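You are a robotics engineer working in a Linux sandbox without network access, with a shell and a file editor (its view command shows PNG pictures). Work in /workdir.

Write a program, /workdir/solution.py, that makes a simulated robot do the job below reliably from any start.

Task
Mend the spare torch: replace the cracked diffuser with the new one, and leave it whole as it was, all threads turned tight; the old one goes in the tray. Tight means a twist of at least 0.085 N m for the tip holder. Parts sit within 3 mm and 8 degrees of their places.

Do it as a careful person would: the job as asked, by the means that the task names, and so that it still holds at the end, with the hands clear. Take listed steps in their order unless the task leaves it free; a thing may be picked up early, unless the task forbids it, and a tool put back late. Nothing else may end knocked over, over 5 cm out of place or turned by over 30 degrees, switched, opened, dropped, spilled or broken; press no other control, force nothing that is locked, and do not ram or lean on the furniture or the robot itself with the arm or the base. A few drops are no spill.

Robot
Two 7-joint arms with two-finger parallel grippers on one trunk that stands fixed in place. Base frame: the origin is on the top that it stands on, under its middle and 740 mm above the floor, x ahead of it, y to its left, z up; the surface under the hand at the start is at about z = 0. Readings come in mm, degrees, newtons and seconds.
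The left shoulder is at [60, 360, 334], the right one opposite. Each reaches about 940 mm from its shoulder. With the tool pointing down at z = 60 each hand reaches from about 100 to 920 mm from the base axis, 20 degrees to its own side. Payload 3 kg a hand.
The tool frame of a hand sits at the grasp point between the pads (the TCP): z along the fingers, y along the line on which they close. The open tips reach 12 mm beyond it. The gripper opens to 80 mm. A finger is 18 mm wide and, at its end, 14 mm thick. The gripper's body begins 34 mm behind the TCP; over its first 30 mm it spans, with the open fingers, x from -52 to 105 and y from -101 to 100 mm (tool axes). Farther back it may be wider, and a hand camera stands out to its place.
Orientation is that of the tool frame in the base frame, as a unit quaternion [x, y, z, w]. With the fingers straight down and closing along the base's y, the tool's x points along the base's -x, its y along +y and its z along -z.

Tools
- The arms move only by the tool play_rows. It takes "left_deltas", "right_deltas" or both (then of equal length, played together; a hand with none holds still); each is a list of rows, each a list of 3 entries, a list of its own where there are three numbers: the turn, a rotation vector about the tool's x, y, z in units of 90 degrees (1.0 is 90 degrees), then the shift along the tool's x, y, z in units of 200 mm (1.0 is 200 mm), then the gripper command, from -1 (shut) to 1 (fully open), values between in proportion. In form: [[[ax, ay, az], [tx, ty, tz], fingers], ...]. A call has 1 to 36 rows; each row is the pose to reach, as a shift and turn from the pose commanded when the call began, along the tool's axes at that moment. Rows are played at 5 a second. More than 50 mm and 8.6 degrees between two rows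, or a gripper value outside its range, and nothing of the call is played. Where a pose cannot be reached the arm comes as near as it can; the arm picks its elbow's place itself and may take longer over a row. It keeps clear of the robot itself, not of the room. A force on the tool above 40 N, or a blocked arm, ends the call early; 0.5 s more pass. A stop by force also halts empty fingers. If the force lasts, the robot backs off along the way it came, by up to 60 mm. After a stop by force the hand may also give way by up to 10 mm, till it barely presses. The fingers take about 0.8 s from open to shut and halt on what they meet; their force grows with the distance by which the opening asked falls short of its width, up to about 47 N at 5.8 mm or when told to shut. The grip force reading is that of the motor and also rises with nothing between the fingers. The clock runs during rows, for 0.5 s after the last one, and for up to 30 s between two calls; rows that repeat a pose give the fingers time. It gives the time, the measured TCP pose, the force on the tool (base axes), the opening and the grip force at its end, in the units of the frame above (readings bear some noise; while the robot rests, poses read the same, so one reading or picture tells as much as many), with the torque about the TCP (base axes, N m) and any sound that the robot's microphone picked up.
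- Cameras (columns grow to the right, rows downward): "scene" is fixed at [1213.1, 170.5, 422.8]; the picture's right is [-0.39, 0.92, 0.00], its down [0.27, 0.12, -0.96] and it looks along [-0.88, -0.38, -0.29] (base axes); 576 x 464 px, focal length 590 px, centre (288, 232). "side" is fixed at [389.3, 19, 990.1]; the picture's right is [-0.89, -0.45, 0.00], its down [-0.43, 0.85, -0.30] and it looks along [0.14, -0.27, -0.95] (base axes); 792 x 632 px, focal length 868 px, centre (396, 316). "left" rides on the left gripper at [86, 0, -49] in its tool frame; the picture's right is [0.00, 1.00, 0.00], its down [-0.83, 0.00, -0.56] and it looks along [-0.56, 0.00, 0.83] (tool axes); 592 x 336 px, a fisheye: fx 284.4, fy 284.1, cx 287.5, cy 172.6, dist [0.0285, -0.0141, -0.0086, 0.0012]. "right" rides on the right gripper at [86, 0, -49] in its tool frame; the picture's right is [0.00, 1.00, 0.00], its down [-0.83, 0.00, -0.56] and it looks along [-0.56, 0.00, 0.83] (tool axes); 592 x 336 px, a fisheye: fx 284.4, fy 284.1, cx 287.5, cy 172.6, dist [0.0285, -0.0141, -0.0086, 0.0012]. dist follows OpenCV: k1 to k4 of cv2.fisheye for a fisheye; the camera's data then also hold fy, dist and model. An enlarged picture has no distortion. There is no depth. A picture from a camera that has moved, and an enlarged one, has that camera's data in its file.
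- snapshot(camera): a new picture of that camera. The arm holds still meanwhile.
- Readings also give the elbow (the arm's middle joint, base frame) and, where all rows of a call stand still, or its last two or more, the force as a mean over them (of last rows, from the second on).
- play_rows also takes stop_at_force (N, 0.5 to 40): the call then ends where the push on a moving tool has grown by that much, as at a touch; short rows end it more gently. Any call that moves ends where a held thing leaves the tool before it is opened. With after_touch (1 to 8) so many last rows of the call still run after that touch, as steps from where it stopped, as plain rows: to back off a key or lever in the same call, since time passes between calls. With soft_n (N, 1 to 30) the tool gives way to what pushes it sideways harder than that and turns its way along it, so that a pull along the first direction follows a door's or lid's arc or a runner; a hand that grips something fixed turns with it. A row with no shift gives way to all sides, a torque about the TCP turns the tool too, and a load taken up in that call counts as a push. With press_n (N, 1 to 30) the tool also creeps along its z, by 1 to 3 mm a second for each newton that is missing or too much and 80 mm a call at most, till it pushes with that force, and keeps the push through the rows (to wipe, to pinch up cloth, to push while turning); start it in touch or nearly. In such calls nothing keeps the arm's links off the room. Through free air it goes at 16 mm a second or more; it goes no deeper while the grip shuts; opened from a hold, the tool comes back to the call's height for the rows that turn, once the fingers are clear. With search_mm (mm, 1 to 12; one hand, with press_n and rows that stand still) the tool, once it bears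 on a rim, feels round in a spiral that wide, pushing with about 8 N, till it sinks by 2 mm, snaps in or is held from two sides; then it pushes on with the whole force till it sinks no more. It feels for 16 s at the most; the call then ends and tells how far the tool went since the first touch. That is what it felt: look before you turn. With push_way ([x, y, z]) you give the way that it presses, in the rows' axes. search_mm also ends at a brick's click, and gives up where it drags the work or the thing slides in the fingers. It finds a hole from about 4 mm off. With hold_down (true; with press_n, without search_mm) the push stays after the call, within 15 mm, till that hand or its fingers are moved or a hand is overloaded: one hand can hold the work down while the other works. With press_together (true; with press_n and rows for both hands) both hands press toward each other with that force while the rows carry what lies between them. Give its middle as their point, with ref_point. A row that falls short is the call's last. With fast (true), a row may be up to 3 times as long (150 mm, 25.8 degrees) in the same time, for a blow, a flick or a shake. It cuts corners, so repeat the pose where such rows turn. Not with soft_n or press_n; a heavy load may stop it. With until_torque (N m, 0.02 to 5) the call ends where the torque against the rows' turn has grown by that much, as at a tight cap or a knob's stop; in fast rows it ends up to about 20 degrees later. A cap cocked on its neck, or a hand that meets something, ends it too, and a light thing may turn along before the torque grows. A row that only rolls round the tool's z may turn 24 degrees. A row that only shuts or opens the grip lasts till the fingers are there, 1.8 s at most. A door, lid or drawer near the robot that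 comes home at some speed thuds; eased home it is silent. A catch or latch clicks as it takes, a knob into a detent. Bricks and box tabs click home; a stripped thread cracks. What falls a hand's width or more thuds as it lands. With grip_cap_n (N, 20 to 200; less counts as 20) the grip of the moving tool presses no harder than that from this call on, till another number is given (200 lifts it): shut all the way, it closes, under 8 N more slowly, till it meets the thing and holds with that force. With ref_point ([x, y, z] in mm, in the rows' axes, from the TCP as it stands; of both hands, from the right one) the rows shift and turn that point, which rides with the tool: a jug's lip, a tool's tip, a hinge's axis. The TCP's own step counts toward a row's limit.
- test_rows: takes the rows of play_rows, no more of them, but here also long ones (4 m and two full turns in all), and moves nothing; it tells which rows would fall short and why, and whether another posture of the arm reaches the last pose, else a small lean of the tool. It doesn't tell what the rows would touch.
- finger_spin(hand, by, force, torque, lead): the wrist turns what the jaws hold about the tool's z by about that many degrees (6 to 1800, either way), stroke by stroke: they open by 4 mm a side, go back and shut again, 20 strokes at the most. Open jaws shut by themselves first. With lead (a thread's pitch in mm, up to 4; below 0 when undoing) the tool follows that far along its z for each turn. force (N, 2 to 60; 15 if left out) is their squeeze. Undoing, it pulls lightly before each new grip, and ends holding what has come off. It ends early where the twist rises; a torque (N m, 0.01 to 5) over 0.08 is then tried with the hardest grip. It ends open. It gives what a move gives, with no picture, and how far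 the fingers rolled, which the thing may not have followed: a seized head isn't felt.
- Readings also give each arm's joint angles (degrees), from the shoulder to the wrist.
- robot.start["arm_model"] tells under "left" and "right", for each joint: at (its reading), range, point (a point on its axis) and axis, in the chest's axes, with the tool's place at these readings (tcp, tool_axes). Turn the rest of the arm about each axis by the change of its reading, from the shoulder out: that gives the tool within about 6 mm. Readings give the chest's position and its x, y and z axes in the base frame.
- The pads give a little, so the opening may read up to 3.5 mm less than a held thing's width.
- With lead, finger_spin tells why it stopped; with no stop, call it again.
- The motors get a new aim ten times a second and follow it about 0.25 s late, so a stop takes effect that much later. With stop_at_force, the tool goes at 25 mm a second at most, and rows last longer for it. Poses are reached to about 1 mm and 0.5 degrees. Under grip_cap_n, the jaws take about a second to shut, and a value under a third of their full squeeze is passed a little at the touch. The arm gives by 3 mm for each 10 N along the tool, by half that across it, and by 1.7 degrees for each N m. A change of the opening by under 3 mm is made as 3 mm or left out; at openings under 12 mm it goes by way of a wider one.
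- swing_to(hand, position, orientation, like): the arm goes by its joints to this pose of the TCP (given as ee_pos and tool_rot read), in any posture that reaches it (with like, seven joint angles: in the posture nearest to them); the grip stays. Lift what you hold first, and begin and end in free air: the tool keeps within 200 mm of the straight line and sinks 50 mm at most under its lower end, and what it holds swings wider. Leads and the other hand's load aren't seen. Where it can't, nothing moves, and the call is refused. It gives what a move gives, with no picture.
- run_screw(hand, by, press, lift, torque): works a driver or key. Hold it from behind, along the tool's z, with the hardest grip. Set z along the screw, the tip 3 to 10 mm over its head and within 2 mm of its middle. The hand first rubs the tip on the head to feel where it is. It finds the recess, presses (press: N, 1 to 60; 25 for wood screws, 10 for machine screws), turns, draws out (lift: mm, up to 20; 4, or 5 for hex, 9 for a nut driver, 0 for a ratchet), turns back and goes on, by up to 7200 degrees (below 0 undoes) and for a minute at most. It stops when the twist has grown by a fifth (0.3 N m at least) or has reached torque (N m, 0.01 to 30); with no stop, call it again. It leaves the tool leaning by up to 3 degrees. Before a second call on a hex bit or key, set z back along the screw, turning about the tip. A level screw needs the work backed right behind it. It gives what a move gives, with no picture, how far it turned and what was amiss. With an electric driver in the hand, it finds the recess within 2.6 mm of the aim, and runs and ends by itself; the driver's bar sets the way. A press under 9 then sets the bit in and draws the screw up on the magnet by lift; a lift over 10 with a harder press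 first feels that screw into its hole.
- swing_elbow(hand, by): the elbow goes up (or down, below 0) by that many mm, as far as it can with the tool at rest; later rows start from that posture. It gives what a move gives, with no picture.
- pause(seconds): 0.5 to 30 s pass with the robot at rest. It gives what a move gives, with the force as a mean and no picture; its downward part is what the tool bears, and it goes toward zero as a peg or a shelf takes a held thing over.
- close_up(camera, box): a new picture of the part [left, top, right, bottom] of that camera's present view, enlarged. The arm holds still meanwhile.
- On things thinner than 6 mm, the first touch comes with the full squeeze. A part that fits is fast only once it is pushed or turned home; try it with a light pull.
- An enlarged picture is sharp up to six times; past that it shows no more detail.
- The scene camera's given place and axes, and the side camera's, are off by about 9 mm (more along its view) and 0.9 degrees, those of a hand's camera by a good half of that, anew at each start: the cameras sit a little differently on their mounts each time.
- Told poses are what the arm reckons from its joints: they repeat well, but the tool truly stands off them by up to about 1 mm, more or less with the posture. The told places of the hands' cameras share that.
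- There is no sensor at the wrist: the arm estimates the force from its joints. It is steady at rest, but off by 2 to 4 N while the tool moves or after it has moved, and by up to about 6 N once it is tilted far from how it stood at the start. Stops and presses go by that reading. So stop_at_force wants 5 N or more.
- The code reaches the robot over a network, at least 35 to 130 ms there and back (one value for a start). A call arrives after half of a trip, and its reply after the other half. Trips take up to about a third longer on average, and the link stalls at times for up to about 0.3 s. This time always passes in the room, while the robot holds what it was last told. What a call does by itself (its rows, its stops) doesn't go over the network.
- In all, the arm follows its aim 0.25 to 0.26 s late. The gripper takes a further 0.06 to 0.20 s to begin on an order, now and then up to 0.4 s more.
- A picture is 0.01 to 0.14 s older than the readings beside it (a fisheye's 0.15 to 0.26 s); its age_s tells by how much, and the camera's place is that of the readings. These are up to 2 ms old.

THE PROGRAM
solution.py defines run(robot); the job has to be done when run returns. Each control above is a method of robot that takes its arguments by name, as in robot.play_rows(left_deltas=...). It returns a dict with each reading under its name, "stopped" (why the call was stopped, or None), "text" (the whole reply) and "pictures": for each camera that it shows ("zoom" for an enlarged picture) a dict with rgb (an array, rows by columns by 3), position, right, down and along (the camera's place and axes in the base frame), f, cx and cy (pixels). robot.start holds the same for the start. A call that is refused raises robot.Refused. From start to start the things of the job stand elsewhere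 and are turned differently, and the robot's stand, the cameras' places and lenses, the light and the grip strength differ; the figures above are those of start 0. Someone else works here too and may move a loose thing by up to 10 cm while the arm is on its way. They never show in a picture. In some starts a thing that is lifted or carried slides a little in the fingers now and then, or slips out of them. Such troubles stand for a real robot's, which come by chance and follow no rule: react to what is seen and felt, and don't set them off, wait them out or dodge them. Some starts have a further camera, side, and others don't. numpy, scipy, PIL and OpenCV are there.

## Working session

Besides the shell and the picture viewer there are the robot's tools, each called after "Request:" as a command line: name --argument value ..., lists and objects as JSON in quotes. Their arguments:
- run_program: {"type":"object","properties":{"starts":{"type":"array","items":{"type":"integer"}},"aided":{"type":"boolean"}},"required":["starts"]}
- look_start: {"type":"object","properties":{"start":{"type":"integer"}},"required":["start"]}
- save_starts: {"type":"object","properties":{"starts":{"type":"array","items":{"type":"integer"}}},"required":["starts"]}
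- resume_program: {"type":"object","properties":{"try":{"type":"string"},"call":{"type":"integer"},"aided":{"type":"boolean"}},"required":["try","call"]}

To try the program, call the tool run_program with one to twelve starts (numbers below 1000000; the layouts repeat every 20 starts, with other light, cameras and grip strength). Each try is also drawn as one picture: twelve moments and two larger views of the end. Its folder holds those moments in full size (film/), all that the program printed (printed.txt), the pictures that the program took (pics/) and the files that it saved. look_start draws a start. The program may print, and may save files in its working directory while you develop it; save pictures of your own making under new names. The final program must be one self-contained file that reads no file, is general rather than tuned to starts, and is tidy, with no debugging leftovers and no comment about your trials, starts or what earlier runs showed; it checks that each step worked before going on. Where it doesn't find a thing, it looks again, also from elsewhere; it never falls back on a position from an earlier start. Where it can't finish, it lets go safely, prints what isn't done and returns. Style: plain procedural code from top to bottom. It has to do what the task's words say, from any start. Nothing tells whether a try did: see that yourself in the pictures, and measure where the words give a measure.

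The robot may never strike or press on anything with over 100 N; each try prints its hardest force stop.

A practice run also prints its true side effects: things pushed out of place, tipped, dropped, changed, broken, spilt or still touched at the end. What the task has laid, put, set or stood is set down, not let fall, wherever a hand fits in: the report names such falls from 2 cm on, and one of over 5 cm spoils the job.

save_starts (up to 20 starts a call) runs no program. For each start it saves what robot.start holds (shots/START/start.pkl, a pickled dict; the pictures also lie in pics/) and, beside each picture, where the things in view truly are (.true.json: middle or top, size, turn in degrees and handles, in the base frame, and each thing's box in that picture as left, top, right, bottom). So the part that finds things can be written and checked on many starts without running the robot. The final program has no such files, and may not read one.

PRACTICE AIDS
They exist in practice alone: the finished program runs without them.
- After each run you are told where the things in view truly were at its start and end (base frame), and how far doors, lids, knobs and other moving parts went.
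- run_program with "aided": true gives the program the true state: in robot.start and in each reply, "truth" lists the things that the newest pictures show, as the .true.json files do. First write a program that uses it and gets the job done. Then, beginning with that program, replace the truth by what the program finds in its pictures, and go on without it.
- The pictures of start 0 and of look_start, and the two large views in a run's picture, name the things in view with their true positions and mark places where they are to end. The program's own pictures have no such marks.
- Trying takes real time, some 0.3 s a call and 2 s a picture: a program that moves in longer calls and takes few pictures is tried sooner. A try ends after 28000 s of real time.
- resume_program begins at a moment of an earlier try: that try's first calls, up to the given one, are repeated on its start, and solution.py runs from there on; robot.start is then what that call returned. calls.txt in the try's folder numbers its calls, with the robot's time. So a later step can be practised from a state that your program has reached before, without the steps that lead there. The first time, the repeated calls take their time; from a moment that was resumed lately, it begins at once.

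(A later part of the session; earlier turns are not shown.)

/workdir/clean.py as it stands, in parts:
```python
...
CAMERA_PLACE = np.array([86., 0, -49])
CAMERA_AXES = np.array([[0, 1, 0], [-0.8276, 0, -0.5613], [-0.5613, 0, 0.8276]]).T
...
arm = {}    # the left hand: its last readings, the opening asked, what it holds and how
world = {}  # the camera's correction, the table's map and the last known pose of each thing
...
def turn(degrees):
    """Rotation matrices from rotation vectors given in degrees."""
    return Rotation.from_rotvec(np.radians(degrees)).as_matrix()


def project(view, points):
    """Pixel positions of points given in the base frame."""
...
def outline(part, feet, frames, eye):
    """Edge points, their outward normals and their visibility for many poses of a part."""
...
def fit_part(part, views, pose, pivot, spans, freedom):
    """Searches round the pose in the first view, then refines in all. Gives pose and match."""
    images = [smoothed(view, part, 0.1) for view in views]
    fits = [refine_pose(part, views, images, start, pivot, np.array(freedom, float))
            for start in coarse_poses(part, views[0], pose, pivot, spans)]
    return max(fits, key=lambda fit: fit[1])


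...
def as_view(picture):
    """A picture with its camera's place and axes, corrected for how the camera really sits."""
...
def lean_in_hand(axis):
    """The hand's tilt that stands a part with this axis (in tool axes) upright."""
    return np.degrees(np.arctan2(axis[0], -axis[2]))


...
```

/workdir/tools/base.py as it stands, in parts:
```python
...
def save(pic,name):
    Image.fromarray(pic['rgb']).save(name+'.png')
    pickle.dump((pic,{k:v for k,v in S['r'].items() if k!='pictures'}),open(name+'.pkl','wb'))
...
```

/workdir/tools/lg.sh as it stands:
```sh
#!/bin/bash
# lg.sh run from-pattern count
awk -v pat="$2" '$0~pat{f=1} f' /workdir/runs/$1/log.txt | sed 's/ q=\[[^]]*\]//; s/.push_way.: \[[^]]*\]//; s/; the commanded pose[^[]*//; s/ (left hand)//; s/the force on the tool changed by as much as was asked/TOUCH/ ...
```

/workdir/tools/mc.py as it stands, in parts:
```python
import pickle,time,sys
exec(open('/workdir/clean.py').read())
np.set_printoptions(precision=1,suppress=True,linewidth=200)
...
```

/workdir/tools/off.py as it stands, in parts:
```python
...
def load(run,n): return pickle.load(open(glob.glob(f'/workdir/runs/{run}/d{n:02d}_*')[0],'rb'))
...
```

```bash
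cd /workdir && tools/lg.sh 019_start23 "> screw_down" 32 260; echo; tools/lg.sh 019_start30 "> screw_down" 32 260; ls runs/018_start30/pics | head -20; ls runs/018_start30/pics | wc -l; cat runs/018_start30/printed.txt | head
```

```text
> screw_down [] t=374.3 call=160
  #161 finger_spin t=436.3 p=[424.7, -39.9, 113.0] yaw=89.4 z=[-0.49  0.  ] F=[0.7, 0.3, -1.0] o=22.5 g=0.0 {'by': 1800, 'force': 30, 'lead': 1.25, 'torque': 0.15}  ['fingers rolled: 1080.0', 'strokes: 7']
  #162 finger_spin t=478.5 p=[425.1, -39.4, 111.7] yaw=-107.2 z=[-0.33 -0.52] F=[-0.5, -0.9, -1.0] o=22.7 g=0.1 {'by': 1800, 'force': 30, 'lead': 1.25, 'torque': 0.15} the twist at the wrist rose to the torque asked for ['fingers rolled: 364.0', 'strokes: 5', 
  #163 t=479.6 p=[425.1, -39.4, 111.6] yaw=-107.2 z=[-0.33 -0.52] F=[-0.6, -1.1, -1.4] o=31.7 g=0.1   
  #164 t=481.6 p=[425.6, -39.7, 156.6] yaw=-107.2 z=[-0.07  0.09] F=[-0.3, -0.1, -1.5] o=31.7 g=0.1   
> locate ['holder'] t=481.6 call=164
  #165 t=482.8 p=[425.3, -39.6, 159.8] yaw=-107.2 z=[-0.07  0.09] F=[0.2, -0.5, -0.8] o=34.6 g=0.1   
  #166 t=484.1 p=[424.6, -39.7, 160.1] yaw=-90.0 z=[ 0.   -0.16] F=[0.8, -0.8, -1.2] o=34.6 g=0.1   
   fit041 holder (0, 0, 7.5, 0, 0, 30) -> [424.76 -39.51  96.51] ax [0. 0.] spin 12.0 match 0.98 (0.5s)
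< locate holder [424.76 -39.51  96.51] [0. 0. 1.]
> tighten [] t=484.1 call=168
  #169 t=487.1 p=[424.2, -39.7, 164.4] yaw=-90.1 z=[-0.   -0.16] F=[0.4, -0.1, -2.4] o=34.6 g=0.1   
  #170 t=488.5 p=[425.1, -39.9, 164.8] yaw=-107.7 z=[ 0.07 -0.09] F=[-2.1, -0.1, -0.5] o=34.6 g=0.0   
  #171 t=492.0 p=[424.8, -39.5, 110.3] yaw=-107.6 z=[ 0.07 -0.09] F=[-0.2, -1.0, 0.2] o=34.6 g=0.0 saf7  
  #172 t=493.4 p=[425.0, -39.7, 110.5] yaw=-107.7 z=[-0.11  0.35] F=[0.8, -1.4, -0.1] o=13.3 g=41.9 {'grip_cap_n': 40}  
  #173 t=494.3 p=[425.0, -39.6, 110.5] yaw=-111.2 z=[-0.01  0.41] F=[-0.9, 0.5, -0.1] o=13.3 g=42.4   
  #174 t=495.3 p=[425.1, -39.6, 110.4] yaw=-115.3 z=[0.01 0.41] F=[1.1, -1.2, -1.0] o=13.5 g=42.0   
  #175 t=496.2 p=[425.1, -39.5, 110.5] yaw=-119.1 z=[0.18 0.37] F=[-0.6, 0.7, 0.7] o=13.7 g=42.1   
  #176 t=497.2 p=[425.2, -39.5, 110.5] yaw=-123.1 z=[-0.01  0.26] F=[-0.3, 0.9, 2.5] o=13.9 g=42.4   
  #177 t=498.5 p=[425.2, -39.5, 110.4] yaw=-123.7 z=[0.05 0.16] F=[0.2, -0.4, -0.1] o=31.9 g=0.1   
  #178 t=500.5 p=[425.1, -39.5, 155.1] yaw=-123.7 z=[0.05 0.16] F=[-1.8, 0.8, -0.7] o=31.9 g=0.1   
< tight True
> locate ['holder'] t=500.5 call=178
  #179 t=501.7 p=[424.8, -39.4, 160.3] yaw=-123.7 z=[0.05 0.16] F=[0.0, 0.6, -2.2] o=34.9 g=0.1   
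  #180 t=503.6 p=[425.4, -40.1, 160.6] yaw=-90.2 z=[-0.41 -0.24] F=[-0.7, 0.6, -1.6] o=34.9 g=0.1   
   fit042 holder (0, 0, 7.5, 0, 0, 30) -> [424.82 -39.57  96.34] ax [0. 0.] spin 3.8 match 0.98 (0.5s)
< locate holder [424.82 -39.57  96.34] [0. 0. 1.]
> put_on ['nozzle'] t=503.6 call=182
> locate ['nozzle'] t=503.6 call=182
  #183 t=506.5 p=[425.3, -40.0, 164.9] yaw=-90.2 z=[-0.   -0.16] F=[-0.4, 0.5, -1.2] o=42.8 g=0.1   
  #184 t=508.1 p=[318.3, -39.7, 164.7] yaw=-90.1 z=[0.08 0.24] F=[0.9, 1.5, -2.1] o=42.8 g=0.1   
   fit043 nozzle (18, 18, 0, 0, 0, 0) -> [318.35 -40.49   0.  ] ax [0. 0.] spin 0.0 match 0.88 (1.0s)

> screw_down [] t=389.2 call=161
  #162 finger_spin t=453.5 p=[475.4, -39.8, 111.6] yaw=89.4 z=[ 0.81 -0.33] F=[0.4, -0.4, -0.9] o=22.4 g=0.0 {'by': 1800, 'force': 30, 'lead': 1.25, 'torque': 0.15}  ['fingers rolled: 1080.0', 'strokes: 7']
  #163 finger_spin t=497.4 p=[475.7, -39.8, 109.8] yaw=-60.7 z=[ 0.49 -0.29] F=[-1.1, -1.9, -0.3] o=22.6 g=0.1 {'by': 1800, 'force': 30, 'lead': 1.25, 'torque': 0.15} the twist at the wrist rose to the torque asked for ['fingers rolled: 389.0', 'strokes: 5', '
  #164 t=498.6 p=[475.7, -39.8, 109.8] yaw=-60.7 z=[ 0.49 -0.29] F=[-1.2, -2.0, -0.2] o=31.6 g=0.2   
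  #165 t=500.6 p=[475.1, -40.4, 154.6] yaw=-60.5 z=[ 0.04 -0.16] F=[-0.1, -1.7, 0.0] o=31.6 g=0.0   
> locate ['holder'] t=500.6 call=165
  #166 t=501.9 p=[475.2, -40.1, 160.4] yaw=-60.5 z=[0. 0.] F=[-0.1, -2.1, -0.4] o=34.7 g=0.1   
  #167 t=503.8 p=[475.9, -40.1, 160.2] yaw=-90.1 z=[ 0.16 -0.  ] F=[-1.4, -2.1, -0.4] o=34.7 g=0.2   
   fit043 holder (0, 0, 7.5, 0, 0, 30) -> [475.48 -39.34  96.36] ax [0. 0.] spin 58.9 match 0.97 (0.4s)
< locate holder [475.48 -39.34  96.36] [0. 0. 1.]
> tighten [] t=503.8 call=169
  #170 t=506.9 p=[476.0, -40.2, 164.2] yaw=-90.1 z=[ 0.16 -0.  ] F=[-0.8, -1.7, -0.2] o=34.7 g=0.0   
  #171 t=508.7 p=[475.6, -39.2, 164.6] yaw=-61.1 z=[-0.24  0.27] F=[-0.7, -1.2, 0.5] o=34.7 g=0.0   
  #172 t=512.3 p=[475.1, -38.9, 110.2] yaw=-61.1 z=[-0.12 -0.2 ] F=[-0.8, -1.6, 0.1] o=34.7 g=0.0 saf7  
  #173 t=513.8 p=[475.0, -39.0, 110.2] yaw=-61.1 z=[-0.12 -0.2 ] F=[-0.7, -1.8, 0.1] o=13.3 g=42.2 {'grip_cap_n': 40}  
  #174 t=514.8 p=[475.1, -38.9, 110.2] yaw=-64.6 z=[-0.12 -0.19] F=[-0.1, -2.2, 0.2] o=13.3 g=41.9   
  #175 t=515.9 p=[475.1, -38.8, 110.2] yaw=-68.5 z=[-0.06 -0.09] F=[-2.1, -1.3, -0.3] o=13.4 g=41.8   
  #176 t=516.9 p=[475.2, -38.7, 110.2] yaw=-72.5 z=[ 0.09 -0.07] F=[-0.1, 0.1, 0.8] o=13.6 g=42.7   
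  #177 t=517.9 p=[475.3, -38.8, 110.2] yaw=-76.5 z=[0. 0.] F=[-0.2, 1.5, 0.3] o=13.8 g=41.7   
  #178 t=519.0 p=[475.4, -38.9, 110.2] yaw=-80.5 z=[0. 0.] F=[0.4, -0.8, 0.3] o=14.3 g=42.0   
  #179 t=520.2 p=[475.4, -38.8, 110.2] yaw=-81.1 z=[0. 0.] F=[-0.1, -1.0, 0.2] o=32.1 g=0.0   
  #180 t=522.3 p=[474.8, -38.7, 155.8] yaw=-81.1 z=[0. 0.] F=[-1.0, -2.3, -0.3] o=32.1 g=0.1   
< tight True
> locate ['holder'] t=522.3 call=180
  #181 t=523.5 p=[474.5, -38.8, 160.2] yaw=-81.1 z=[0. 0.] F=[-1.5, -1.9, -0.6] o=35.2 g=0.0   
  #182 t=524.8 p=[475.9, -40.3, 159.5] yaw=-89.8 z=[0.08 0.08] F=[-0.7, -0.4, -0.9] o=35.2 g=0.1   
   fit044 holder (0, 0, 7.5, 0, 0, 30) -> [475.35 -39.4   96.37] ax [0. 0.] spin 49.8 match 0.96 (0.4s)
< locate holder [475.35 -39.4   96.37] [0. 0. 1.]
> put_on ['nozzle'] t=524.8 call=184
> locate ['nozzle'] t=524.8 call=184
  #185 t=527.8 p=[476.0, -39.6, 164.8] yaw=-89.8 z=[-0.4  -0.24] F=[-1.1, -2.1, -0.5] o=43.2 g=0.1   
  #186 t=529.6 p=[345.9, -67.9, 164.8] yaw=-90.3 z=[ 0.32 -0.16] F=[-0.3, -1.8, -0.8] o=43.2 g=0.0   
000_left.json
000_left.png
000_right.json
000_right.png
000_scene.json
000_scene.png
000_side.json
000_side.png
005_left.json
005_left.png
009_zoom.json
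009_zoom.png
013_zoom.json
013_zoom.png
017_zoom.json
017_zoom.png
021_zoom.json
021_zoom.png
025_zoom.json
025_zoom.png
230
Setback: the gas nozzle slipped out of the fingers.
Setback: the gas nozzle did not go onto the torch.
Setback: the gas nozzle did not go onto the torch.
Setback: the gas nozzle did not go onto the torch.
Setback: the gas nozzle did not go onto the torch.
Setback: the gas nozzle did not go onto the torch.
Setback: the gas nozzle did not go onto the torch.
Setback: the gas nozzle did not go onto the torch.
Setback: the gas nozzle did not go onto the torch.
Setback: the gas nozzle is no longer where it was.
```

```bash
cd /workdir && ls runs/018_start30/pics/*.png | sed 's/.*\///' | tr '\n' ' '; echo; cat runs/018_start30/pics/233_zoom.json 2>/dev/null | head -30; cat tools/pm.py; sed -n 195,300p runs/018_start30/calls.txt | tr '\n' ';'
```

```text
000_left.png 000_right.png 000_scene.png 000_side.png 005_left.png 009_zoom.png 013_zoom.png 017_zoom.png 021_zoom.png 025_zoom.png 028_zoom.png 034_left.png 038_left.png 043_zoom.png 048_zoom.png 058_zoom.png 068_zoom.png 073_left.png 078_zoom.png 082_zoom.png 087_zoom.png 099_zoom.png 106_zoom.png 115_zoom.png 119_zoom.png 127_zoom.png 131_left.png 135_zoom.png 144_zoom.png 147_zoom.png 151_zoom.png 157_zoom.png 161_zoom.png 167_zoom.png 174_zoom.png 178_zoom.png 183_zoom.png 188_zoom.png 192_zoom.png 198_zoom.png 208_zoom.png 225_zoom.png 229_zoom.png 232_zoom.png 238_zoom.png 243_zoom.png 249_zoom.png 256_zoom.png 260_zoom.png 266_zoom.png 272_zoom.png 276_zoom.png 283_zoom.png 291_zoom.png 295_zoom.png 300_zoom.png 305_zoom.png 312_zoom.png 317_zoom.png 321_zoom.png 326_zoom.png 334_zoom.png 338_zoom.png 344_zoom.png 353_zoom.png 356_zoom.png 361_zoom.png 367_zoom.png 373_zoom.png 379_zoom.png 383_zoom.png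 388_zoom.png 394_zoom.png 398_zoom.png 404_zoom.png 413_zoom.png 416_zoom.png 421_zoom.png 426_zoom.png 433_zoom.png 439_zoom.png 443_zoom.png 448_zoom.png 455_zoom.png 459_zoom.png 465_zoom.png 468_zoom.png 476_zoom.png 479_zoom.png 485_zoom.png 492_zoom.png 495_zoom.png 500_zoom.png 505_zoom.png 511_zoom.png 516_zoom.png 528_zoom.png 536_zoom.png 541_zoom.png 544_zoom.png 547_zoom.png 550_zoom.png 559_zoom.png 562_zoom.png 567_zoom.png 577_zoom.png 580_zoom.png 591_zoom.png 594_zoom.png 601_zoom.png 606_zoom.png 619_zoom.png 626_zoom.png 635_zoom.png 650_zoom.png 
#!/usr/bin/env python3
import sys,pickle
from PIL import Image, ImageDraw
out=sys.argv[1]; cols=int(sys.argv[2]); sz=int(sys.argv[3]); fs=sys.argv[4:]
ims=[Image.fromarray(pickle.load(open(f,'rb'))[0]['rgb']) if f.endswith('pkl') else Image.open(f).convert('RGB') for f in fs]
ims=[i.resize((sz,int(i.height*sz/i.width)),Image.LANCZOS) for i in ims]
w=sz; h=max(i.height for i in ims)
rows=(len(ims)+cols-1)//cols
M=Image.new('RGB',(w*cols,h*rows))
for k,(i,f) in enumerate(zip(ims,fs)):
    M.paste(i,((k%cols)*w,(k//cols)*h))
    ImageDraw.Draw(M).text(((k%cols)*w+3,(k//cols)*h+3),'/'.join(f.split('/')[1:])[4:-4],fill=(255,255,0))
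M.save(out)
195 575.3 s pause;196 575.4 s close_up;197 589.9 s play_rows;198 591.0 s pause;199 591.2 s close_up;200 602.7 s test_rows;201 606.8 s play_rows;202 608.9 s play_rows;203 610.0 s pause;204 610.1 s close_up;205 613.8 s play_rows;206 615.2 s play_rows;207 617.1 s play_rows;208 618.2 s pause;209 618.3 s close_up;210 621.4 s test_rows;211 624.3 s play_rows;212 630.4 s play_rows;213 632.1 s play_rows;214 633.3 s pause;215 633.4 s close_up;216 637.7 s play_rows;217 643.7 s play_rows;218 647.6 s play_rows;219 659.1 s play_rows;220 660.2 s pause;221 660.4 s close_up;222 664.6 s pause;223 666.7 s play_rows;224 667.8 s pause;225 668.0 s close_up;226 670.7 s test_rows;227 672.7 s play_rows;228 674.0 s play_rows;229 675.1 s pause;230 675.2 s close_up;231 679.6 s play_rows;232 681.4 s play_rows;233 692.5 s play_rows;234 694.5 s play_rows;235 695.6 s pause;236 695.8 s close_up;237 700.3 s pause;238 702.3 s play_rows;239 703.4 s pause;240 703.6 s close_up;241 708.4 s play_rows;242 714.5 s play_rows;243 715.7 s play_rows;244 718.4 s play_rows;245 719.5 s pause;246 719.6 s close_up;247 726.5 s play_rows;248 727.4 s play_rows;249 728.6 s play_rows;250 732.1 s play_rows;251 733.8 s play_rows;252 736.4 s play_rows;253 737.5 s pause;254 737.7 s close_up;255 750.3 s play_rows;256 751.5 s pause;257 751.6 s close_up;258 762.0 s test_rows;259 765.7 s play_rows;260 767.5 s play_rows;261 768.7 s pause;262 768.8 s close_up;263 772.5 s play_rows;264 773.9 s play_rows;265 775.8 s play_rows;266 776.9 s pause;267 777.0 s close_up;268 779.9 s test_rows;269 782.9 s play_rows;270 789.0 s play_rows;271 790.4 s play_rows;272 791.5 s pause;273 791.6 s close_up;274 795.7 s play_rows;275 801.8 s play_rows;276 806.2 s play_rows;277 807.3 s pause;278 807.5 s close_up;279 812.1 s pause;280 814.1 s play_rows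;281 815.2 s pause;282 815.5 s close_up;283 818.5 s test_rows;284 820.6 s play_rows;285 821.8 s play_rows;286 823.0 s pause;287 823.1 s close_up;288 827.2 s play_rows;289 832.1 s play_rows;290 837.9 s play_rows;291 839.2 s play_rows;292 849.4 s play_rows;293 850.6 s pause;294 850.7 s close_up;295 854.9 s pause;296 856.9 s play_rows;297 858.1 s pause;298 858.2 s close_up;299 863.9 s play_rows;300 869.9 s play_rows;
```

```bash
cd /workdir && P=runs/018_start30/pics; python tools/pm.py /tmp/m.png 5 300 $P/{225,229,232,238,243,249,256,260,266,272,276,283,291,295,300}_zoom.png; for n in 225 229 232 238 243 249 256 260 266 272 276 283 291 295 300; do python -c "
import json;d=json.load(open('$P/${n}_zoom.json'));print($n,d['position'],d['along'])"; done
```

```text
225 [475.8, 46.1, 208.9] [0.0022, -0.5582, -0.8297]
229 [309.7, 151.4, 214.1] [-0.0004, -0.5627, -0.8267]
232 [223.6, 65.2, 214.2] [0.5616, 0.0026, -0.8274]
238 [280.9, 166.9, 81.1] [0.2181, -0.7798, -0.5868]
243 [281.1, 166.6, 60.8] [0.2183, -0.7797, -0.5869]
249 [493.6, -29.7, 310.0] [-0.5034, -0.2933, -0.8127]
256 [494.1, -29.7, 201.7] [-0.5177, -0.2884, -0.8054]
260 [493.5, -30.8, 231.8] [-0.5112, -0.2807, -0.8123]
266 [486.4, -30.1, 314.4] [-0.4154, -0.2376, -0.8781]
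272 [494.8, -19.4, 205.5] [-0.412, -0.2402, -0.879]
276 [493.3, -21.2, 235.2] [-0.4103, -0.2397, -0.8799]
283 [317.9, 44.0, 53.2] [0.438, -0.7628, -0.4755]
291 [371.0, 37.2, 212.7] [0.0028, -0.5625, -0.8268]
295 [287.5, -51.3, 213.7] [0.561, 0.0016, -0.8278]
300 [321.4, 39.9, 81.6] [0.409, -0.7025, -0.5824]
```

View /tmp/m.png

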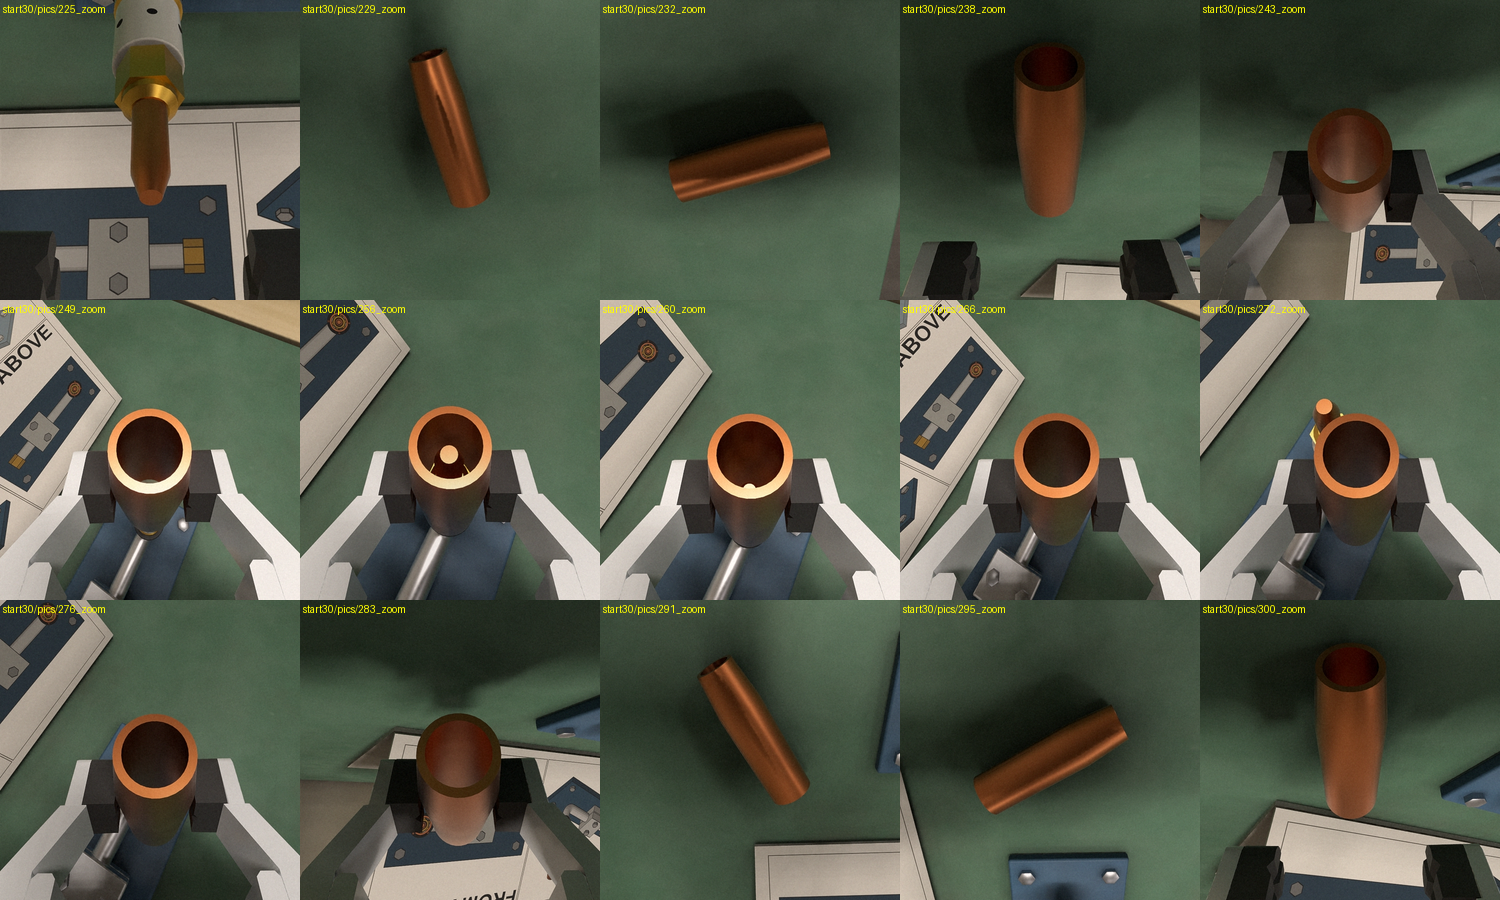

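```bash
cd /workdir && P=runs/018_start30/pics; L="492 495 500 505 511 516 528 536 541 544 547 550 559 562 567 577 580 591 594 601 606 619 626 635 650"; python tools/pm.py /tmp/m.png 7 220 $(for n in $L; do echo $P/${n}_zoom.png; done); for n in $L; do python -c "
import json;d=json.load(open('$P/${n}_zoom.json'));print($n,d['position'],d['along'])"; done; sed -n 440,600p runs/018_start30/calls.txt | tr '\n' ';'
```

```text
492 [369.5, 32.7, 213.3] [-0.0025, -0.5696, -0.8219]
495 [284.0, -40.7, 213.5] [0.5624, 0.0064, -0.8268]
500 [403.7, 31.7, 139.6] [-0.1149, -0.2133, -0.9703]
505 [404.4, 32.3, 119.3] [-0.1161, -0.2155, -0.9696]
511 [476.7, 38.2, 168.7] [-0.0007, -0.9712, 0.2383]
516 [475.3, 39.0, 180.7] [-0.0008, -0.9712, 0.238]
528 [484.7, 39.4, 108.1] [-0.0992, -0.966, 0.2387]
536 [482.5, 40.0, 197.3] [-0.0885, -0.9664, 0.2414]
541 [415.1, -61.6, 120.0] [-0.2315, 0.0596, -0.971]
544 [400.0, -50.5, 121.0] [-0.2323, -0.0007, -0.9727]
547 [396.1, -49.6, 121.0] [-0.2418, -0.0025, -0.9704]
550 [401.6, -58.5, 121.6] [-0.2295, 0.0638, -0.9712]
559 [378.1, 33.4, 213.1] [0.0017, -0.5613, -0.8276]
562 [294.8, -52.1, 213.6] [0.5626, 0.0002, -0.8268]
567 [336.0, -18.3, 140.0] [0.2055, -0.1368, -0.9691]
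577 [380.9, 33.0, 213.1] [0.003, -0.5648, -0.8252]
580 [295.6, -52.6, 213.9] [0.562, 0.0022, -0.827]
591 [381.5, 32.7, 214.0] [-0.0046, -0.5612, -0.8277]
594 [295.0, -53.0, 213.4] [0.5637, 0.0018, -0.826]
601 [471.9, -78.8, 113.0] [-0.5411, 0.1534, -0.8269]
606 [472.6, -78.4, 89.0] [-0.5472, 0.1522, -0.823]
619 [426.3, -40.6, 299.5] [0.8272, 0.0001, -0.5619]
626 [424.5, -38.7, 191.5] [0.8255, -0.01, -0.5643]
635 [476.6, 45.5, 223.7] [0.0006, -0.5619, -0.8272]
650 [476.5, 46.2, 224.4] [-0.0006, -0.5571, -0.8304]
440 1231.4 s play_rows;441 1233.2 s play_rows;442 1235.2 s play_rows;443 1237.6 s play_rows;444 1238.7 s pause;445 1238.9 s close_up;446 1252.5 s play_rows;447 1253.7 s pause;448 1253.8 s close_up;449 1262.7 s test_rows;450 1268.2 s play_rows;451 1274.3 s play_rows;452 1275.5 s pause;453 1275.6 s close_up;454 1279.2 s play_rows;455 1280.9 s play_rows;456 1282.7 s play_rows;457 1283.8 s pause;458 1283.9 s close_up;459 1286.9 s test_rows;460 1289.9 s play_rows;461 1294.6 s play_rows;462 1295.7 s pause;463 1295.8 s close_up;464 1298.4 s test_rows;465 1299.6 s play_rows;466 1300.7 s play_rows;467 1301.8 s pause;468 1301.9 s close_up;469 1305.4 s play_rows;470 1310.2 s play_rows;471 1318.6 s play_rows;472 1319.9 s play_rows;473 1337.1 s play_rows;474 1338.4 s play_rows;475 1355.7 s play_rows;476 1356.9 s play_rows;477 1373.9 s play_rows;478 1375.3 s pause;479 1375.4 s close_up;480 1379.0 s pause;481 1381.1 s play_rows;482 1381.3 s test_rows;483 1382.7 s play_rows;484 1384.3 s pause;485 1386.4 s play_rows;486 1387.5 s pause;487 1387.6 s close_up;488 1396.2 s play_rows;489 1397.8 s play_rows;490 1400.8 s play_rows;491 1402.0 s pause;492 1402.1 s close_up;493 1406.5 s play_rows;494 1407.7 s pause;495 1407.8 s close_up;496 1412.0 s play_rows;497 1413.2 s pause;498 1413.3 s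 close_up;499 1418.0 s play_rows;500 1419.1 s pause;501 1419.2 s close_up;502 1426.0 s play_rows;503 1426.9 s play_rows;504 1428.1 s play_rows;505 1431.5 s play_rows;506 1433.3 s play_rows;507 1438.2 s play_rows;508 1439.3 s pause;509 1439.4 s close_up;510 1452.2 s play_rows;511 1453.3 s pause;512 1453.4 s close_up;513 1463.4 s test_rows;514 1466.3 s play_rows;515 1472.3 s play_rows;516 1473.5 s pause;517 1473.6 s close_up;518 1475.4 s play_rows;519 1476.5 s play_rows;520 1478.3 s play_rows;521 1479.9 s pause;522 1480.9 s play_rows;523 1482.8 s play_rows;524 1484.7 s play_rows;525 1487.9 s play_rows;526 1489.0 s pause;527 1489.2 s close_up;528 1501.6 s play_rows;529 1502.7 s pause;530 1502.8 s close_up;531 1512.0 s test_rows;532 1515.5 s play_rows;533 1520.2 s play_rows;534 1521.8 s pause;535 1522.9 s play_rows;536 1524.7 s play_rows;537 1526.2 s play_rows;538 1528.8 s play_rows;539 1530.0 s pause;540 1530.1 s close_up;541 1542.9 s play_rows;542 1544.0 s pause;543 1544.2 s close_up;544 1553.9 s play_rows;545 1559.9 s play_rows;546 1561.8 s play_rows;547 1567.8 s play_rows;548 1569.3 s play_rows;549 1570.4 s pause;550 1570.6 s close_up;551 1574.2 s play_rows;552 1575.6 s play_rows;553 1577.5 s play_rows;554 1578.6 s pause;555 1578.7 s close_up;556 1579.8 s test_rows;557 1579.9 s test_rows;558 1580.0 s test_rows;559 1580.1 s test_rows;560 1580.2 s test_rows;561 1580.4 s test_rows;562 1580.5 s test_rows;563 1580.7 s test_rows;564 1583.8 s play_rows;565 1588.0 s play_rows;566 1590.2 s play_rows;567 1591.4 s pause;568 1591.5 s close_up;569 1593.9 s play_rows;570 1599.9 s play_rows;571 1603.8 s play_rows;572 1613.8 s play_rows;573 1615.0 s pause;574 1615.1 s close_up;575 1618.6 s play_rows;576 1620.7 s play_rows;577 1623.2 s play_rows;578 1625.1 s play_rows;579 1631.1 s play_rows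;580 1632.4 s play_rows;581 1633.8 s play_rows;582 1634.9 s pause;583 1635.0 s close_up;584 1639.3 s play_rows;585 1640.3 s play_rows;586 1644.0 s play_rows;587 1645.4 s play_rows;588 1646.2 s play_rows;589 1647.1 s play_rows;590 1647.9 s play_rows;591 1649.0 s play_rows;592 1649.8 s play_rows;593 1651.1 s play_rows;594 1653.3 s play_rows;595 1654.6 s play_rows;596 1655.7 s play_rows;597 1656.8 s pause;598 1656.9 s close_up;599 1661.6 s play_rows;600 1664.3 s play_rows;
```

View /tmp/m.png

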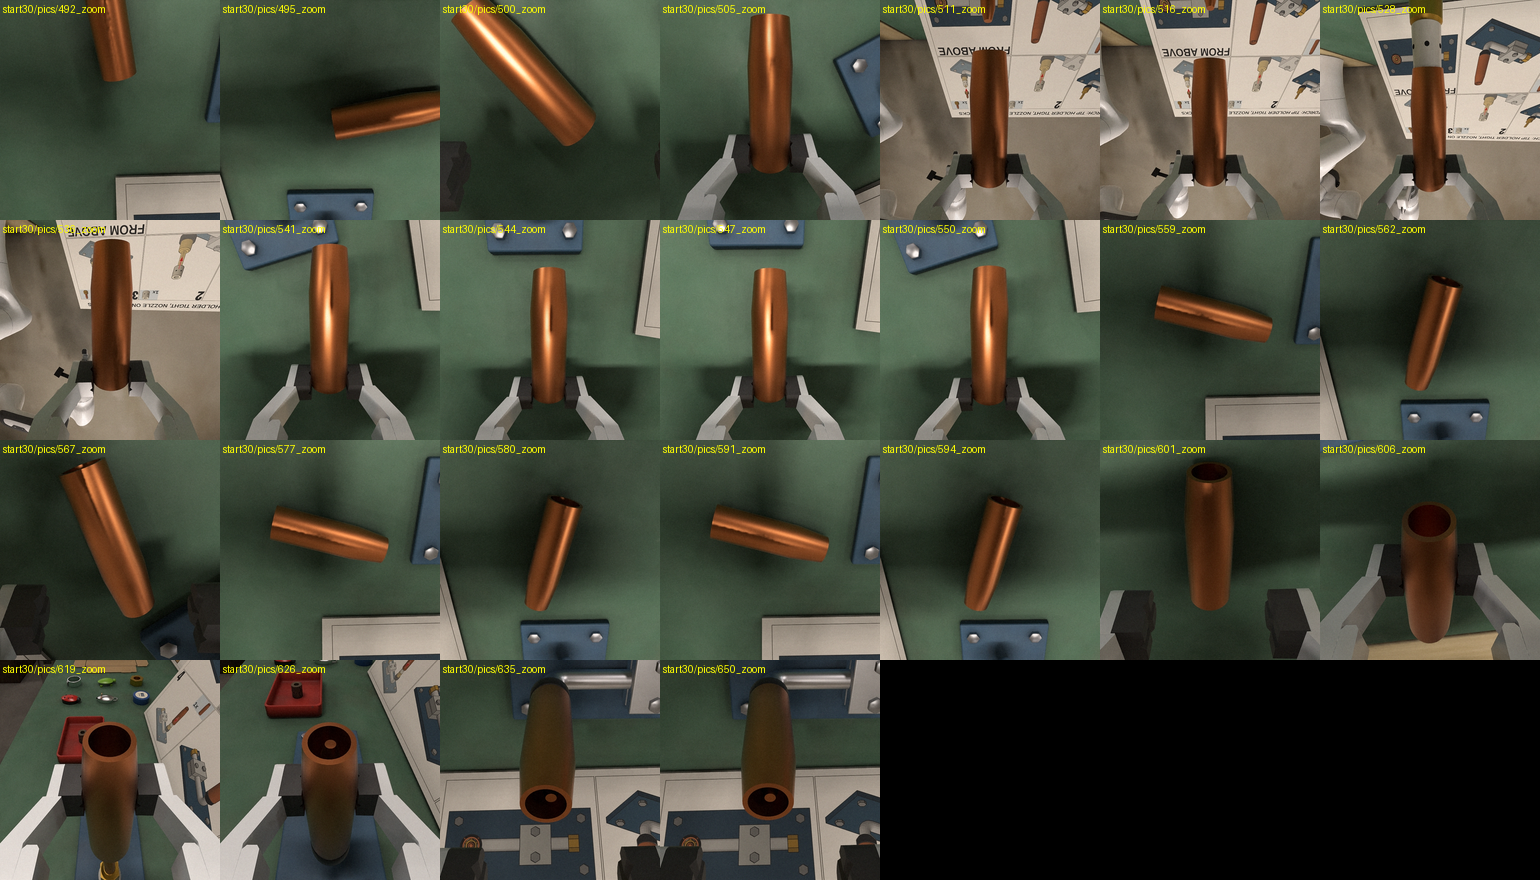

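```bash
cd /workdir && grep "< mount" runs/019_start30/log.txt; cat tools/off.py; cat runs/018_start30/pics/243_zoom.json; echo; grep -h "fit[0-9]* nozzle (4.5, 3\|fit[0-9]* holder (4.5, 3\|fit[0-9]* new (4.5, 3\|fit[0-9]* old (4.5, 3" runs/01[5-9]*/log.txt | awk '{print $2, $(NF-1)}' | paste - - | sort | tr '\n' ';'
```

```text
< mount [ 2.02 -0.28 -0.69 -0.44  0.54  0.42] [475.36 -39.84]
import pickle,glob,time,sys
exec(open('/workdir/src/a_head.py').read()+open('/workdir/src/b_fit.py').read()+open('/workdir/src/c_map.py').read())
from PIL import Image, ImageDraw
np.set_printoptions(precision=2,suppress=True,linewidth=200)
def load(run,n): return pickle.load(open(glob.glob(f'/workdir/runs/{run}/d{n:02d}_*')[0],'rb'))
def mkview(pic,r,mount=np.zeros(6),P=None):
    R=Rotation.from_quat(r['left_tool_rot']).as_matrix()
    ax=np.array([pic['right'],pic['down'],pic['along']],float).T
    v=dict(rgb=pic['rgb'],eye=np.array(pic['position'])+R@mount[:3],axes=turn(R@mount[3:])@ax,focal=np.array([pic['f'],pic.get('fy',pic['f'])]),centre=np.array([pic['cx'],pic['cy']]),dist=pic.get('dist') if pic.get('model')=='fisheye' else None,tool=(np.array(r['left_ee_pos']),R))
    if P is not None: v['pixels_per_mm']=pic['f']/np.linalg.norm(P-v['eye'])
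    return v
def draw(v,part,pose,txt=''):
    im=v['rgb'].copy()
    P,N,vis=outline(part,pose[0][None],pose[1][None],v['eye'])
    for u in project(v,P[0][vis[0]]): cv2.circle(im,(int(u[0]*16),int(u[1]*16)),24,(0,255,255),-1,cv2.LINE_AA,4)
    cv2.putText(im,txt,(3,22),0,0.7,(255,255,0),2)
    return im
def mont(ims,cols,sz,out='/tmp/a.png'):
    ims=[cv2.resize(i,(sz,int(i.shape[0]*sz/i.shape[1])),interpolation=cv2.INTER_AREA) for i in ims]
    h=max(i.shape[0] for i in ims); M=np.zeros((h*((len(ims)+cols-1)//cols),sz*cols,3),np.uint8)
    for k,i in enumerate(ims): M[k//cols*h:k//cols*h+i.shape[0],k%cols*sz:k%cols*sz+sz]=i
    Image.fromarray(M).save(out)
I3=np.eye(3)
MA=np.array([[0,1,0],[-.8276,0,-.5613],[-.5613,0,.8276]]).T
def tool(pic):
    R=np.array([pic['right'],pic['down'],pic['along']]).T@MA.T
    return pic['position']-R@[86,0,-49],R
def mouth():
    PARTS['mouth']=dict(length=1.6,radius=10,colour='copper')
    SHAPES['mouth']=round_part([(0,10.17),(1.6,10)],(0,8)); SHAPES['mouth']['fixed']=SHAPES['mouth']['fixed'][:,:80]
def calib(run,ns):
  mouth(); obs=[]
  for n in ns:
    pic,r,W=load(run,n); T=np.array(W['gas nozzle']['centre'][:2]+[136.4])
    v=mkview(pic,r,P=T)
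    pose,q=fit_part('mouth',[v],(T,I3),T,[12,12,12,0,0,0],[1,1,1,1,1,0])
    p,R=tool(pic); obs.append((pic['position'],R,R.T@(pose[0]+1.6*pose[1][:,2]-pic['position']),R.T@pose[1][:,2]))
  def pts(x): return np.array([p+R@(x[:3]+turn(x[3:6])@c) for p,R,c,a in obs])
  def axs(x): return np.array([R@turn(x[3:6])@a for p,R,c,a in obs])
  res=lambda x: np.r_[(pts(x)-[*x[6:8],138]).ravel(),57.3*axs(x)[:,:2].ravel()]
  x=least_squares(res,np.r_[np.zeros(6),T[:2]]).x
  return x,np.sqrt(np.mean((pts(x)-[*x[6:8],138])**2))
def loadfit(path):
    part,views,pose,pivot,spans,freedom,r=pickle.load(open(glob.glob('/workdir/runs/'+path+'*.pkl')[0],'rb'))
    return part,[{**w,'rgb':cv2.imdecode(w['rgb'],1)} for w in views],pose,pivot,spans,freedom,r
{"position": [281.1, 166.6, 60.8], "right": [0.963, 0.2696, 0.0], "down": [0.1582, -0.5653, 0.8096], "along": [0.2183, -0.7797, -0.5869], "f": 532.5, "cx": 292.6, "cy": 107.6, "age_s": 0.256}
holder 0.39	holder 0.77;holder 0.40	nozzle 0.71;nozzle 0.45	nozzle 0.71;nozzle 0.50	nozzle 0.68;nozzle 0.51	holder 0.68;nozzle 0.52	nozzle 0.65;nozzle 0.52	nozzle 0.72;nozzle 0.53	nozzle 0.50;nozzle 0.53	nozzle 0.73;nozzle 0.53	nozzle 0.79;nozzle 0.54	;nozzle 0.54	nozzle 0.73;nozzle 0.54	nozzle 0.75;nozzle 0.55	nozzle 0.71;nozzle 0.55	nozzle 0.73;nozzle 0.55	nozzle 0.74;nozzle 0.57	nozzle 0.75;nozzle 0.72	nozzle 0.75;
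```

```bash
cd /workdir && for p in nozzle holder new old; do echo "$p table-upright:"; grep -h "fit[0-9]* $p (18, 18" runs/01[5-9]*/log.txt | awk '{print $(NF-1)}' | sort -n | tr '\n' ' '; echo; echo "$p in hand:"; grep -h "fit[0-9]* $p (0, 1.5" runs/01[5-9]*/log.txt | awk '{print $(NF-1)}' | sort -n | uniq -c | awk '{printf "%s×%s ",$2,$1}'; echo; done
```

```text
nozzle table-upright:
0.00 0.00 0.07 0.09 0.10 0.13 0.15 0.20 0.21 0.21 0.23 0.25 0.25 0.25 0.27 0.28 0.29 0.29 0.31 0.31 0.32 0.33 0.33 0.35 0.35 0.77 0.79 0.80 0.80 0.81 0.81 0.81 0.82 0.82 0.82 0.83 0.84 0.84 0.84 0.85 0.85 0.85 0.85 0.86 0.86 0.86 0.86 0.86 0.86 0.87 0.87 0.87 0.87 0.87 0.87 0.88 0.88 0.88 0.88 0.88 0.88 0.88 0.89 0.89 0.89 0.90 0.90 0.90 0.91 0.91 0.92 0.94 0.94 
nozzle in hand:
0.36×1 0.47×1 0.48×1 0.49×1 0.53×4 0.54×1 0.55×3 0.56×2 0.57×6 0.58×3 0.59×7 0.60×9 0.61×7 0.62×6 0.63×6 0.64×8 0.65×7 0.66×1 0.67×2 0.69×3 0.71×1 0.72×1 0.74×2 0.75×2 0.76×3 0.77×3 0.78×1 0.79×2 0.80×1 0.81×4 0.82×4 0.83×7 0.84×6 0.85×7 0.86×12 0.87×17 0.88×11 0.89×19 0.90×11 0.91×8 0.92×7 0.93×1 
holder table-upright:
0.54 0.56 0.57 0.91 0.91 0.91 0.92 0.92 0.92 0.92 0.93 0.94 0.94 0.94 0.94 0.95 0.95 0.95 0.95 0.95 0.96 0.96 0.96 0.96 0.96 0.96 0.96 0.96 0.96 0.96 0.96 0.96 0.97 0.97 0.97 0.97 0.97 0.97 0.97 0.97 0.97 0.97 0.97 0.97 0.97 0.98 0.98 0.98 0.98 0.98 0.98 0.98 0.98 0.98 0.98 0.98 0.99 0.99 
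holder in hand:
0.28×1 0.35×1 0.43×1 0.44×2 0.54×1 0.55×1 0.63×1 0.64×1 0.68×1 0.71×1 0.73×3 0.74×1 0.75×1 0.76×2 0.77×1 0.78×3 0.79×4 0.80×4 0.81×8 0.82×12 0.83×13 0.84×8 0.85×20 0.86×15 0.87×14 0.88×9 0.89×4 0.90×5 0.91×3 0.92×5 0.93×3 0.97×1 0.98×3 0.99×1 
new table-upright:
0.00 0.00 0.00 0.00 0.01 0.80 0.82 0.82 0.82 0.83 0.83 0.83 0.83 0.83 0.84 0.84 0.84 0.84 0.84 0.84 0.84 0.85 0.85 0.85 0.85 0.85 0.85 0.85 0.85 0.85 0.85 0.85 0.85 0.86 0.86 0.86 0.86 0.86 0.86 0.86 0.86 0.86 0.86 0.86 0.86 0.87 0.87 0.87 0.87 0.87 0.87 0.87 0.88 0.88 0.88 0.88 0.88 0.88 0.88 0.88 0.88 0.88 0.88 0.88 0.89 0.89 0.89 0.89 
new in hand:
0.53×1 0.54×1 0.58×4 0.59×3 0.60×7 0.61×3 0.62×5 0.63×3 0.64×6 0.65×8 0.66×11 0.67×11 0.68×5 0.69×8 0.70×6 0.71×1 0.72×1 
old table-upright:
0.79 0.80 0.81 0.81 0.81 0.81 0.82 0.82 0.82 0.82 0.82 0.82 0.83 0.83 0.83 0.83 0.83 0.83 0.84 0.84 0.84 0.84 0.84 0.85 0.85 0.85 0.85 0.87 0.87 0.88 
old in hand:
0.73×1 0.74×2 0.76×2 0.77×3 0.78×2 0.79×11 0.80×12 0.81×12 0.82×6 0.83×5 0.84×1 
```

```bash
cd /workdir && cat > tools/rp.py <<'E'
import json,sys,glob
exec(open('/workdir/clean.py').read())
from PIL import Image
np.set_printoptions(precision=2,suppress=True,linewidth=200)
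def draw(v,part,pose,txt=''):
    im=v['rgb'].copy()
    P,N,vis=outline(part,pose[0][None],pose[1][None],v['eye'])
    for u in project(v,P[0][vis[0]]):
        if abs(u).max()<5000: cv2.circle(im,(int(u[0]*16),int(u[1]*16)),24,(0,255,255),-1,cv2.LINE_AA,4)
    cv2.putText(im,txt,(3,22),0,0.7,(255,255,0),2)
    return im
def mont(ims,cols,sz,out='/tmp/a.png'):
    ims=[cv2.resize(i,(sz,int(i.shape[0]*sz/i.shape[1])),interpolation=cv2.INTER_AREA) for i in ims]
    h=max(i.shape[0] for i in ims); M=np.zeros((h*((len(ims)+cols-1)//cols),sz*cols,3),np.uint8)
    for k,i in enumerate(ims): M[k//cols*h:k//cols*h+i.shape[0],k%cols*sz:k%cols*sz+sz]=i
    Image.fromarray(M).save(out)
def pic(run,n,point=None):
    f=glob.glob(f'/workdir/runs/{run}/pics/{n:03d}_*.json')[0]; d=json.load(open(f)); d['rgb']=np.array(Image.open(f[:-4]+'png').convert('RGB'))
    tool=np.array([d['right'],d['down'],d['along']]).T@CAMERA_AXES.T
    u,s,vt=np.linalg.svd(tool); tool=u@vt
    arm['place']=np.array(d['position'])-tool@CAMERA_PLACE; arm['frame']=tool
    v=as_view(d); point=arm['place'] if point is None else point
    v['pixels_per_mm']=v['focal'][0]/((point-v['eye'])@v['axes'][:,2])
    return v
E
cat > /tmp/t.py <<'E'
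exec(open('/workdir/tools/rp.py').read())
world['mount']=np.array([2.02,-0.28,-0.69,-0.44,0.54,0.42])
ims=[]
fr=turn([0,180-50,0]); grip=(-50*fr[:,2],fr)
print(grip[0],fr[:,2])
for n in (243,249,256,260,266,272):
    v=pic('018_start30',n); tool,place=v['tool'],arm['place']
    pose=(place+tool@grip[0],tool@grip[1])
    b,m=fit_part('nozzle',[v],pose,place,(0,1.5,27,0,0,0),(0.1,1,1,0.2,0,0))
    t,o=fit_part('nozzle',[v],pose,place,(4.5,0,27,0,32,0),(1,1,1,0.3,1,0))
    u,q=fit_part('nozzle',[v],pose,place,(0,0,27,0,32,0),(0.02,1,1,0.3,1,0))
    for p,s in((b,m),(t,o),(u,q)):
        print(n,'foot',p[0],'tool',(p[0]-place)@tool,'lean %.1f'%lean_in_hand(p[1][:,2]@tool),'m %.2f'%s)
    ims+=[draw(v,'nozzle',b,f'{n} {m:.2f}'),draw(v,'nozzle',t,f'{o:.2f}')]
    if o>m+0.08: b=t
    grip=((b[0]-place)@tool,tool.T@b[1])
mont(ims,4,380)
E
python /tmp/t.py
```

```text
[-38.3   -0.    32.14] [ 0.77  0.   -0.64]
243 foot [327.77   1.23  16.3 ] tool [-60.41   0.36  51.36] lean 50.0 m 0.56
243 foot [320.44  25.79  40.25] tool [-44.47  -0.07  20.12] lean 70.0 m 0.89
243 foot [322.02  14.94   3.77] tool [-42.27  -1.48  58.12] lean 36.0 m 0.48
249 foot [476.69 -39.95 163.49] tool [-44.64  -0.14  20.2 ] lean 70.0 m 0.77
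249 foot [476.76 -39.94 163.47] tool [-44.68  -0.15  20.14] lean 70.1 m 0.76
249 foot [476.76 -39.93 163.47] tool [-44.68  -0.15  20.14] lean 70.1 m 0.76
256 foot [473.83 -39.64  55.21] tool [-44.55   1.5   21.17] lean 70.0 m 0.61
256 foot [464.56 -46.57  54.92] tool [-41.    -0.1   32.07] lean 62.3 m 0.69
256 foot [476.75 -39.97  55.52] tool [-45.06  -0.21  18.81] lean 71.6 m 0.68
260 foot [466.31 -48.12  84.89] tool [-40.78  -2.41  31.88] lean 62.3 m 0.73
260 foot [457.99 -50.22  67.86] tool [-53.91  -0.26  45.54] lean 60.5 m 0.78
260 foot [466.87 -49.24  84.62] tool [-41.01  -3.66  32.02] lean 62.4 m 0.72
266 foot [476.03 -40.03 164.46] tool [-40.91  -3.39  32.07] lean 62.3 m 0.72
266 foot [474.28 -42.09 164.51] tool [-39.7   -4.32  34.31] lean 60.6 m 0.69
266 foot [476.36 -40.17 164.39] tool [-41.07  -3.68  31.9 ] lean 62.5 m 0.72
272 foot [484.61 -29.    55.52] tool [-40.93  -2.81  32.05] lean 62.3 m 0.72
272 foot [481.7  -33.31  55.6 ] tool [-38.72  -5.1   36.18] lean 59.1 m 0.71
272 foot [485.8  -30.93  55.46] tool [-41.03  -5.08  32.03] lean 62.4 m 0.59
```

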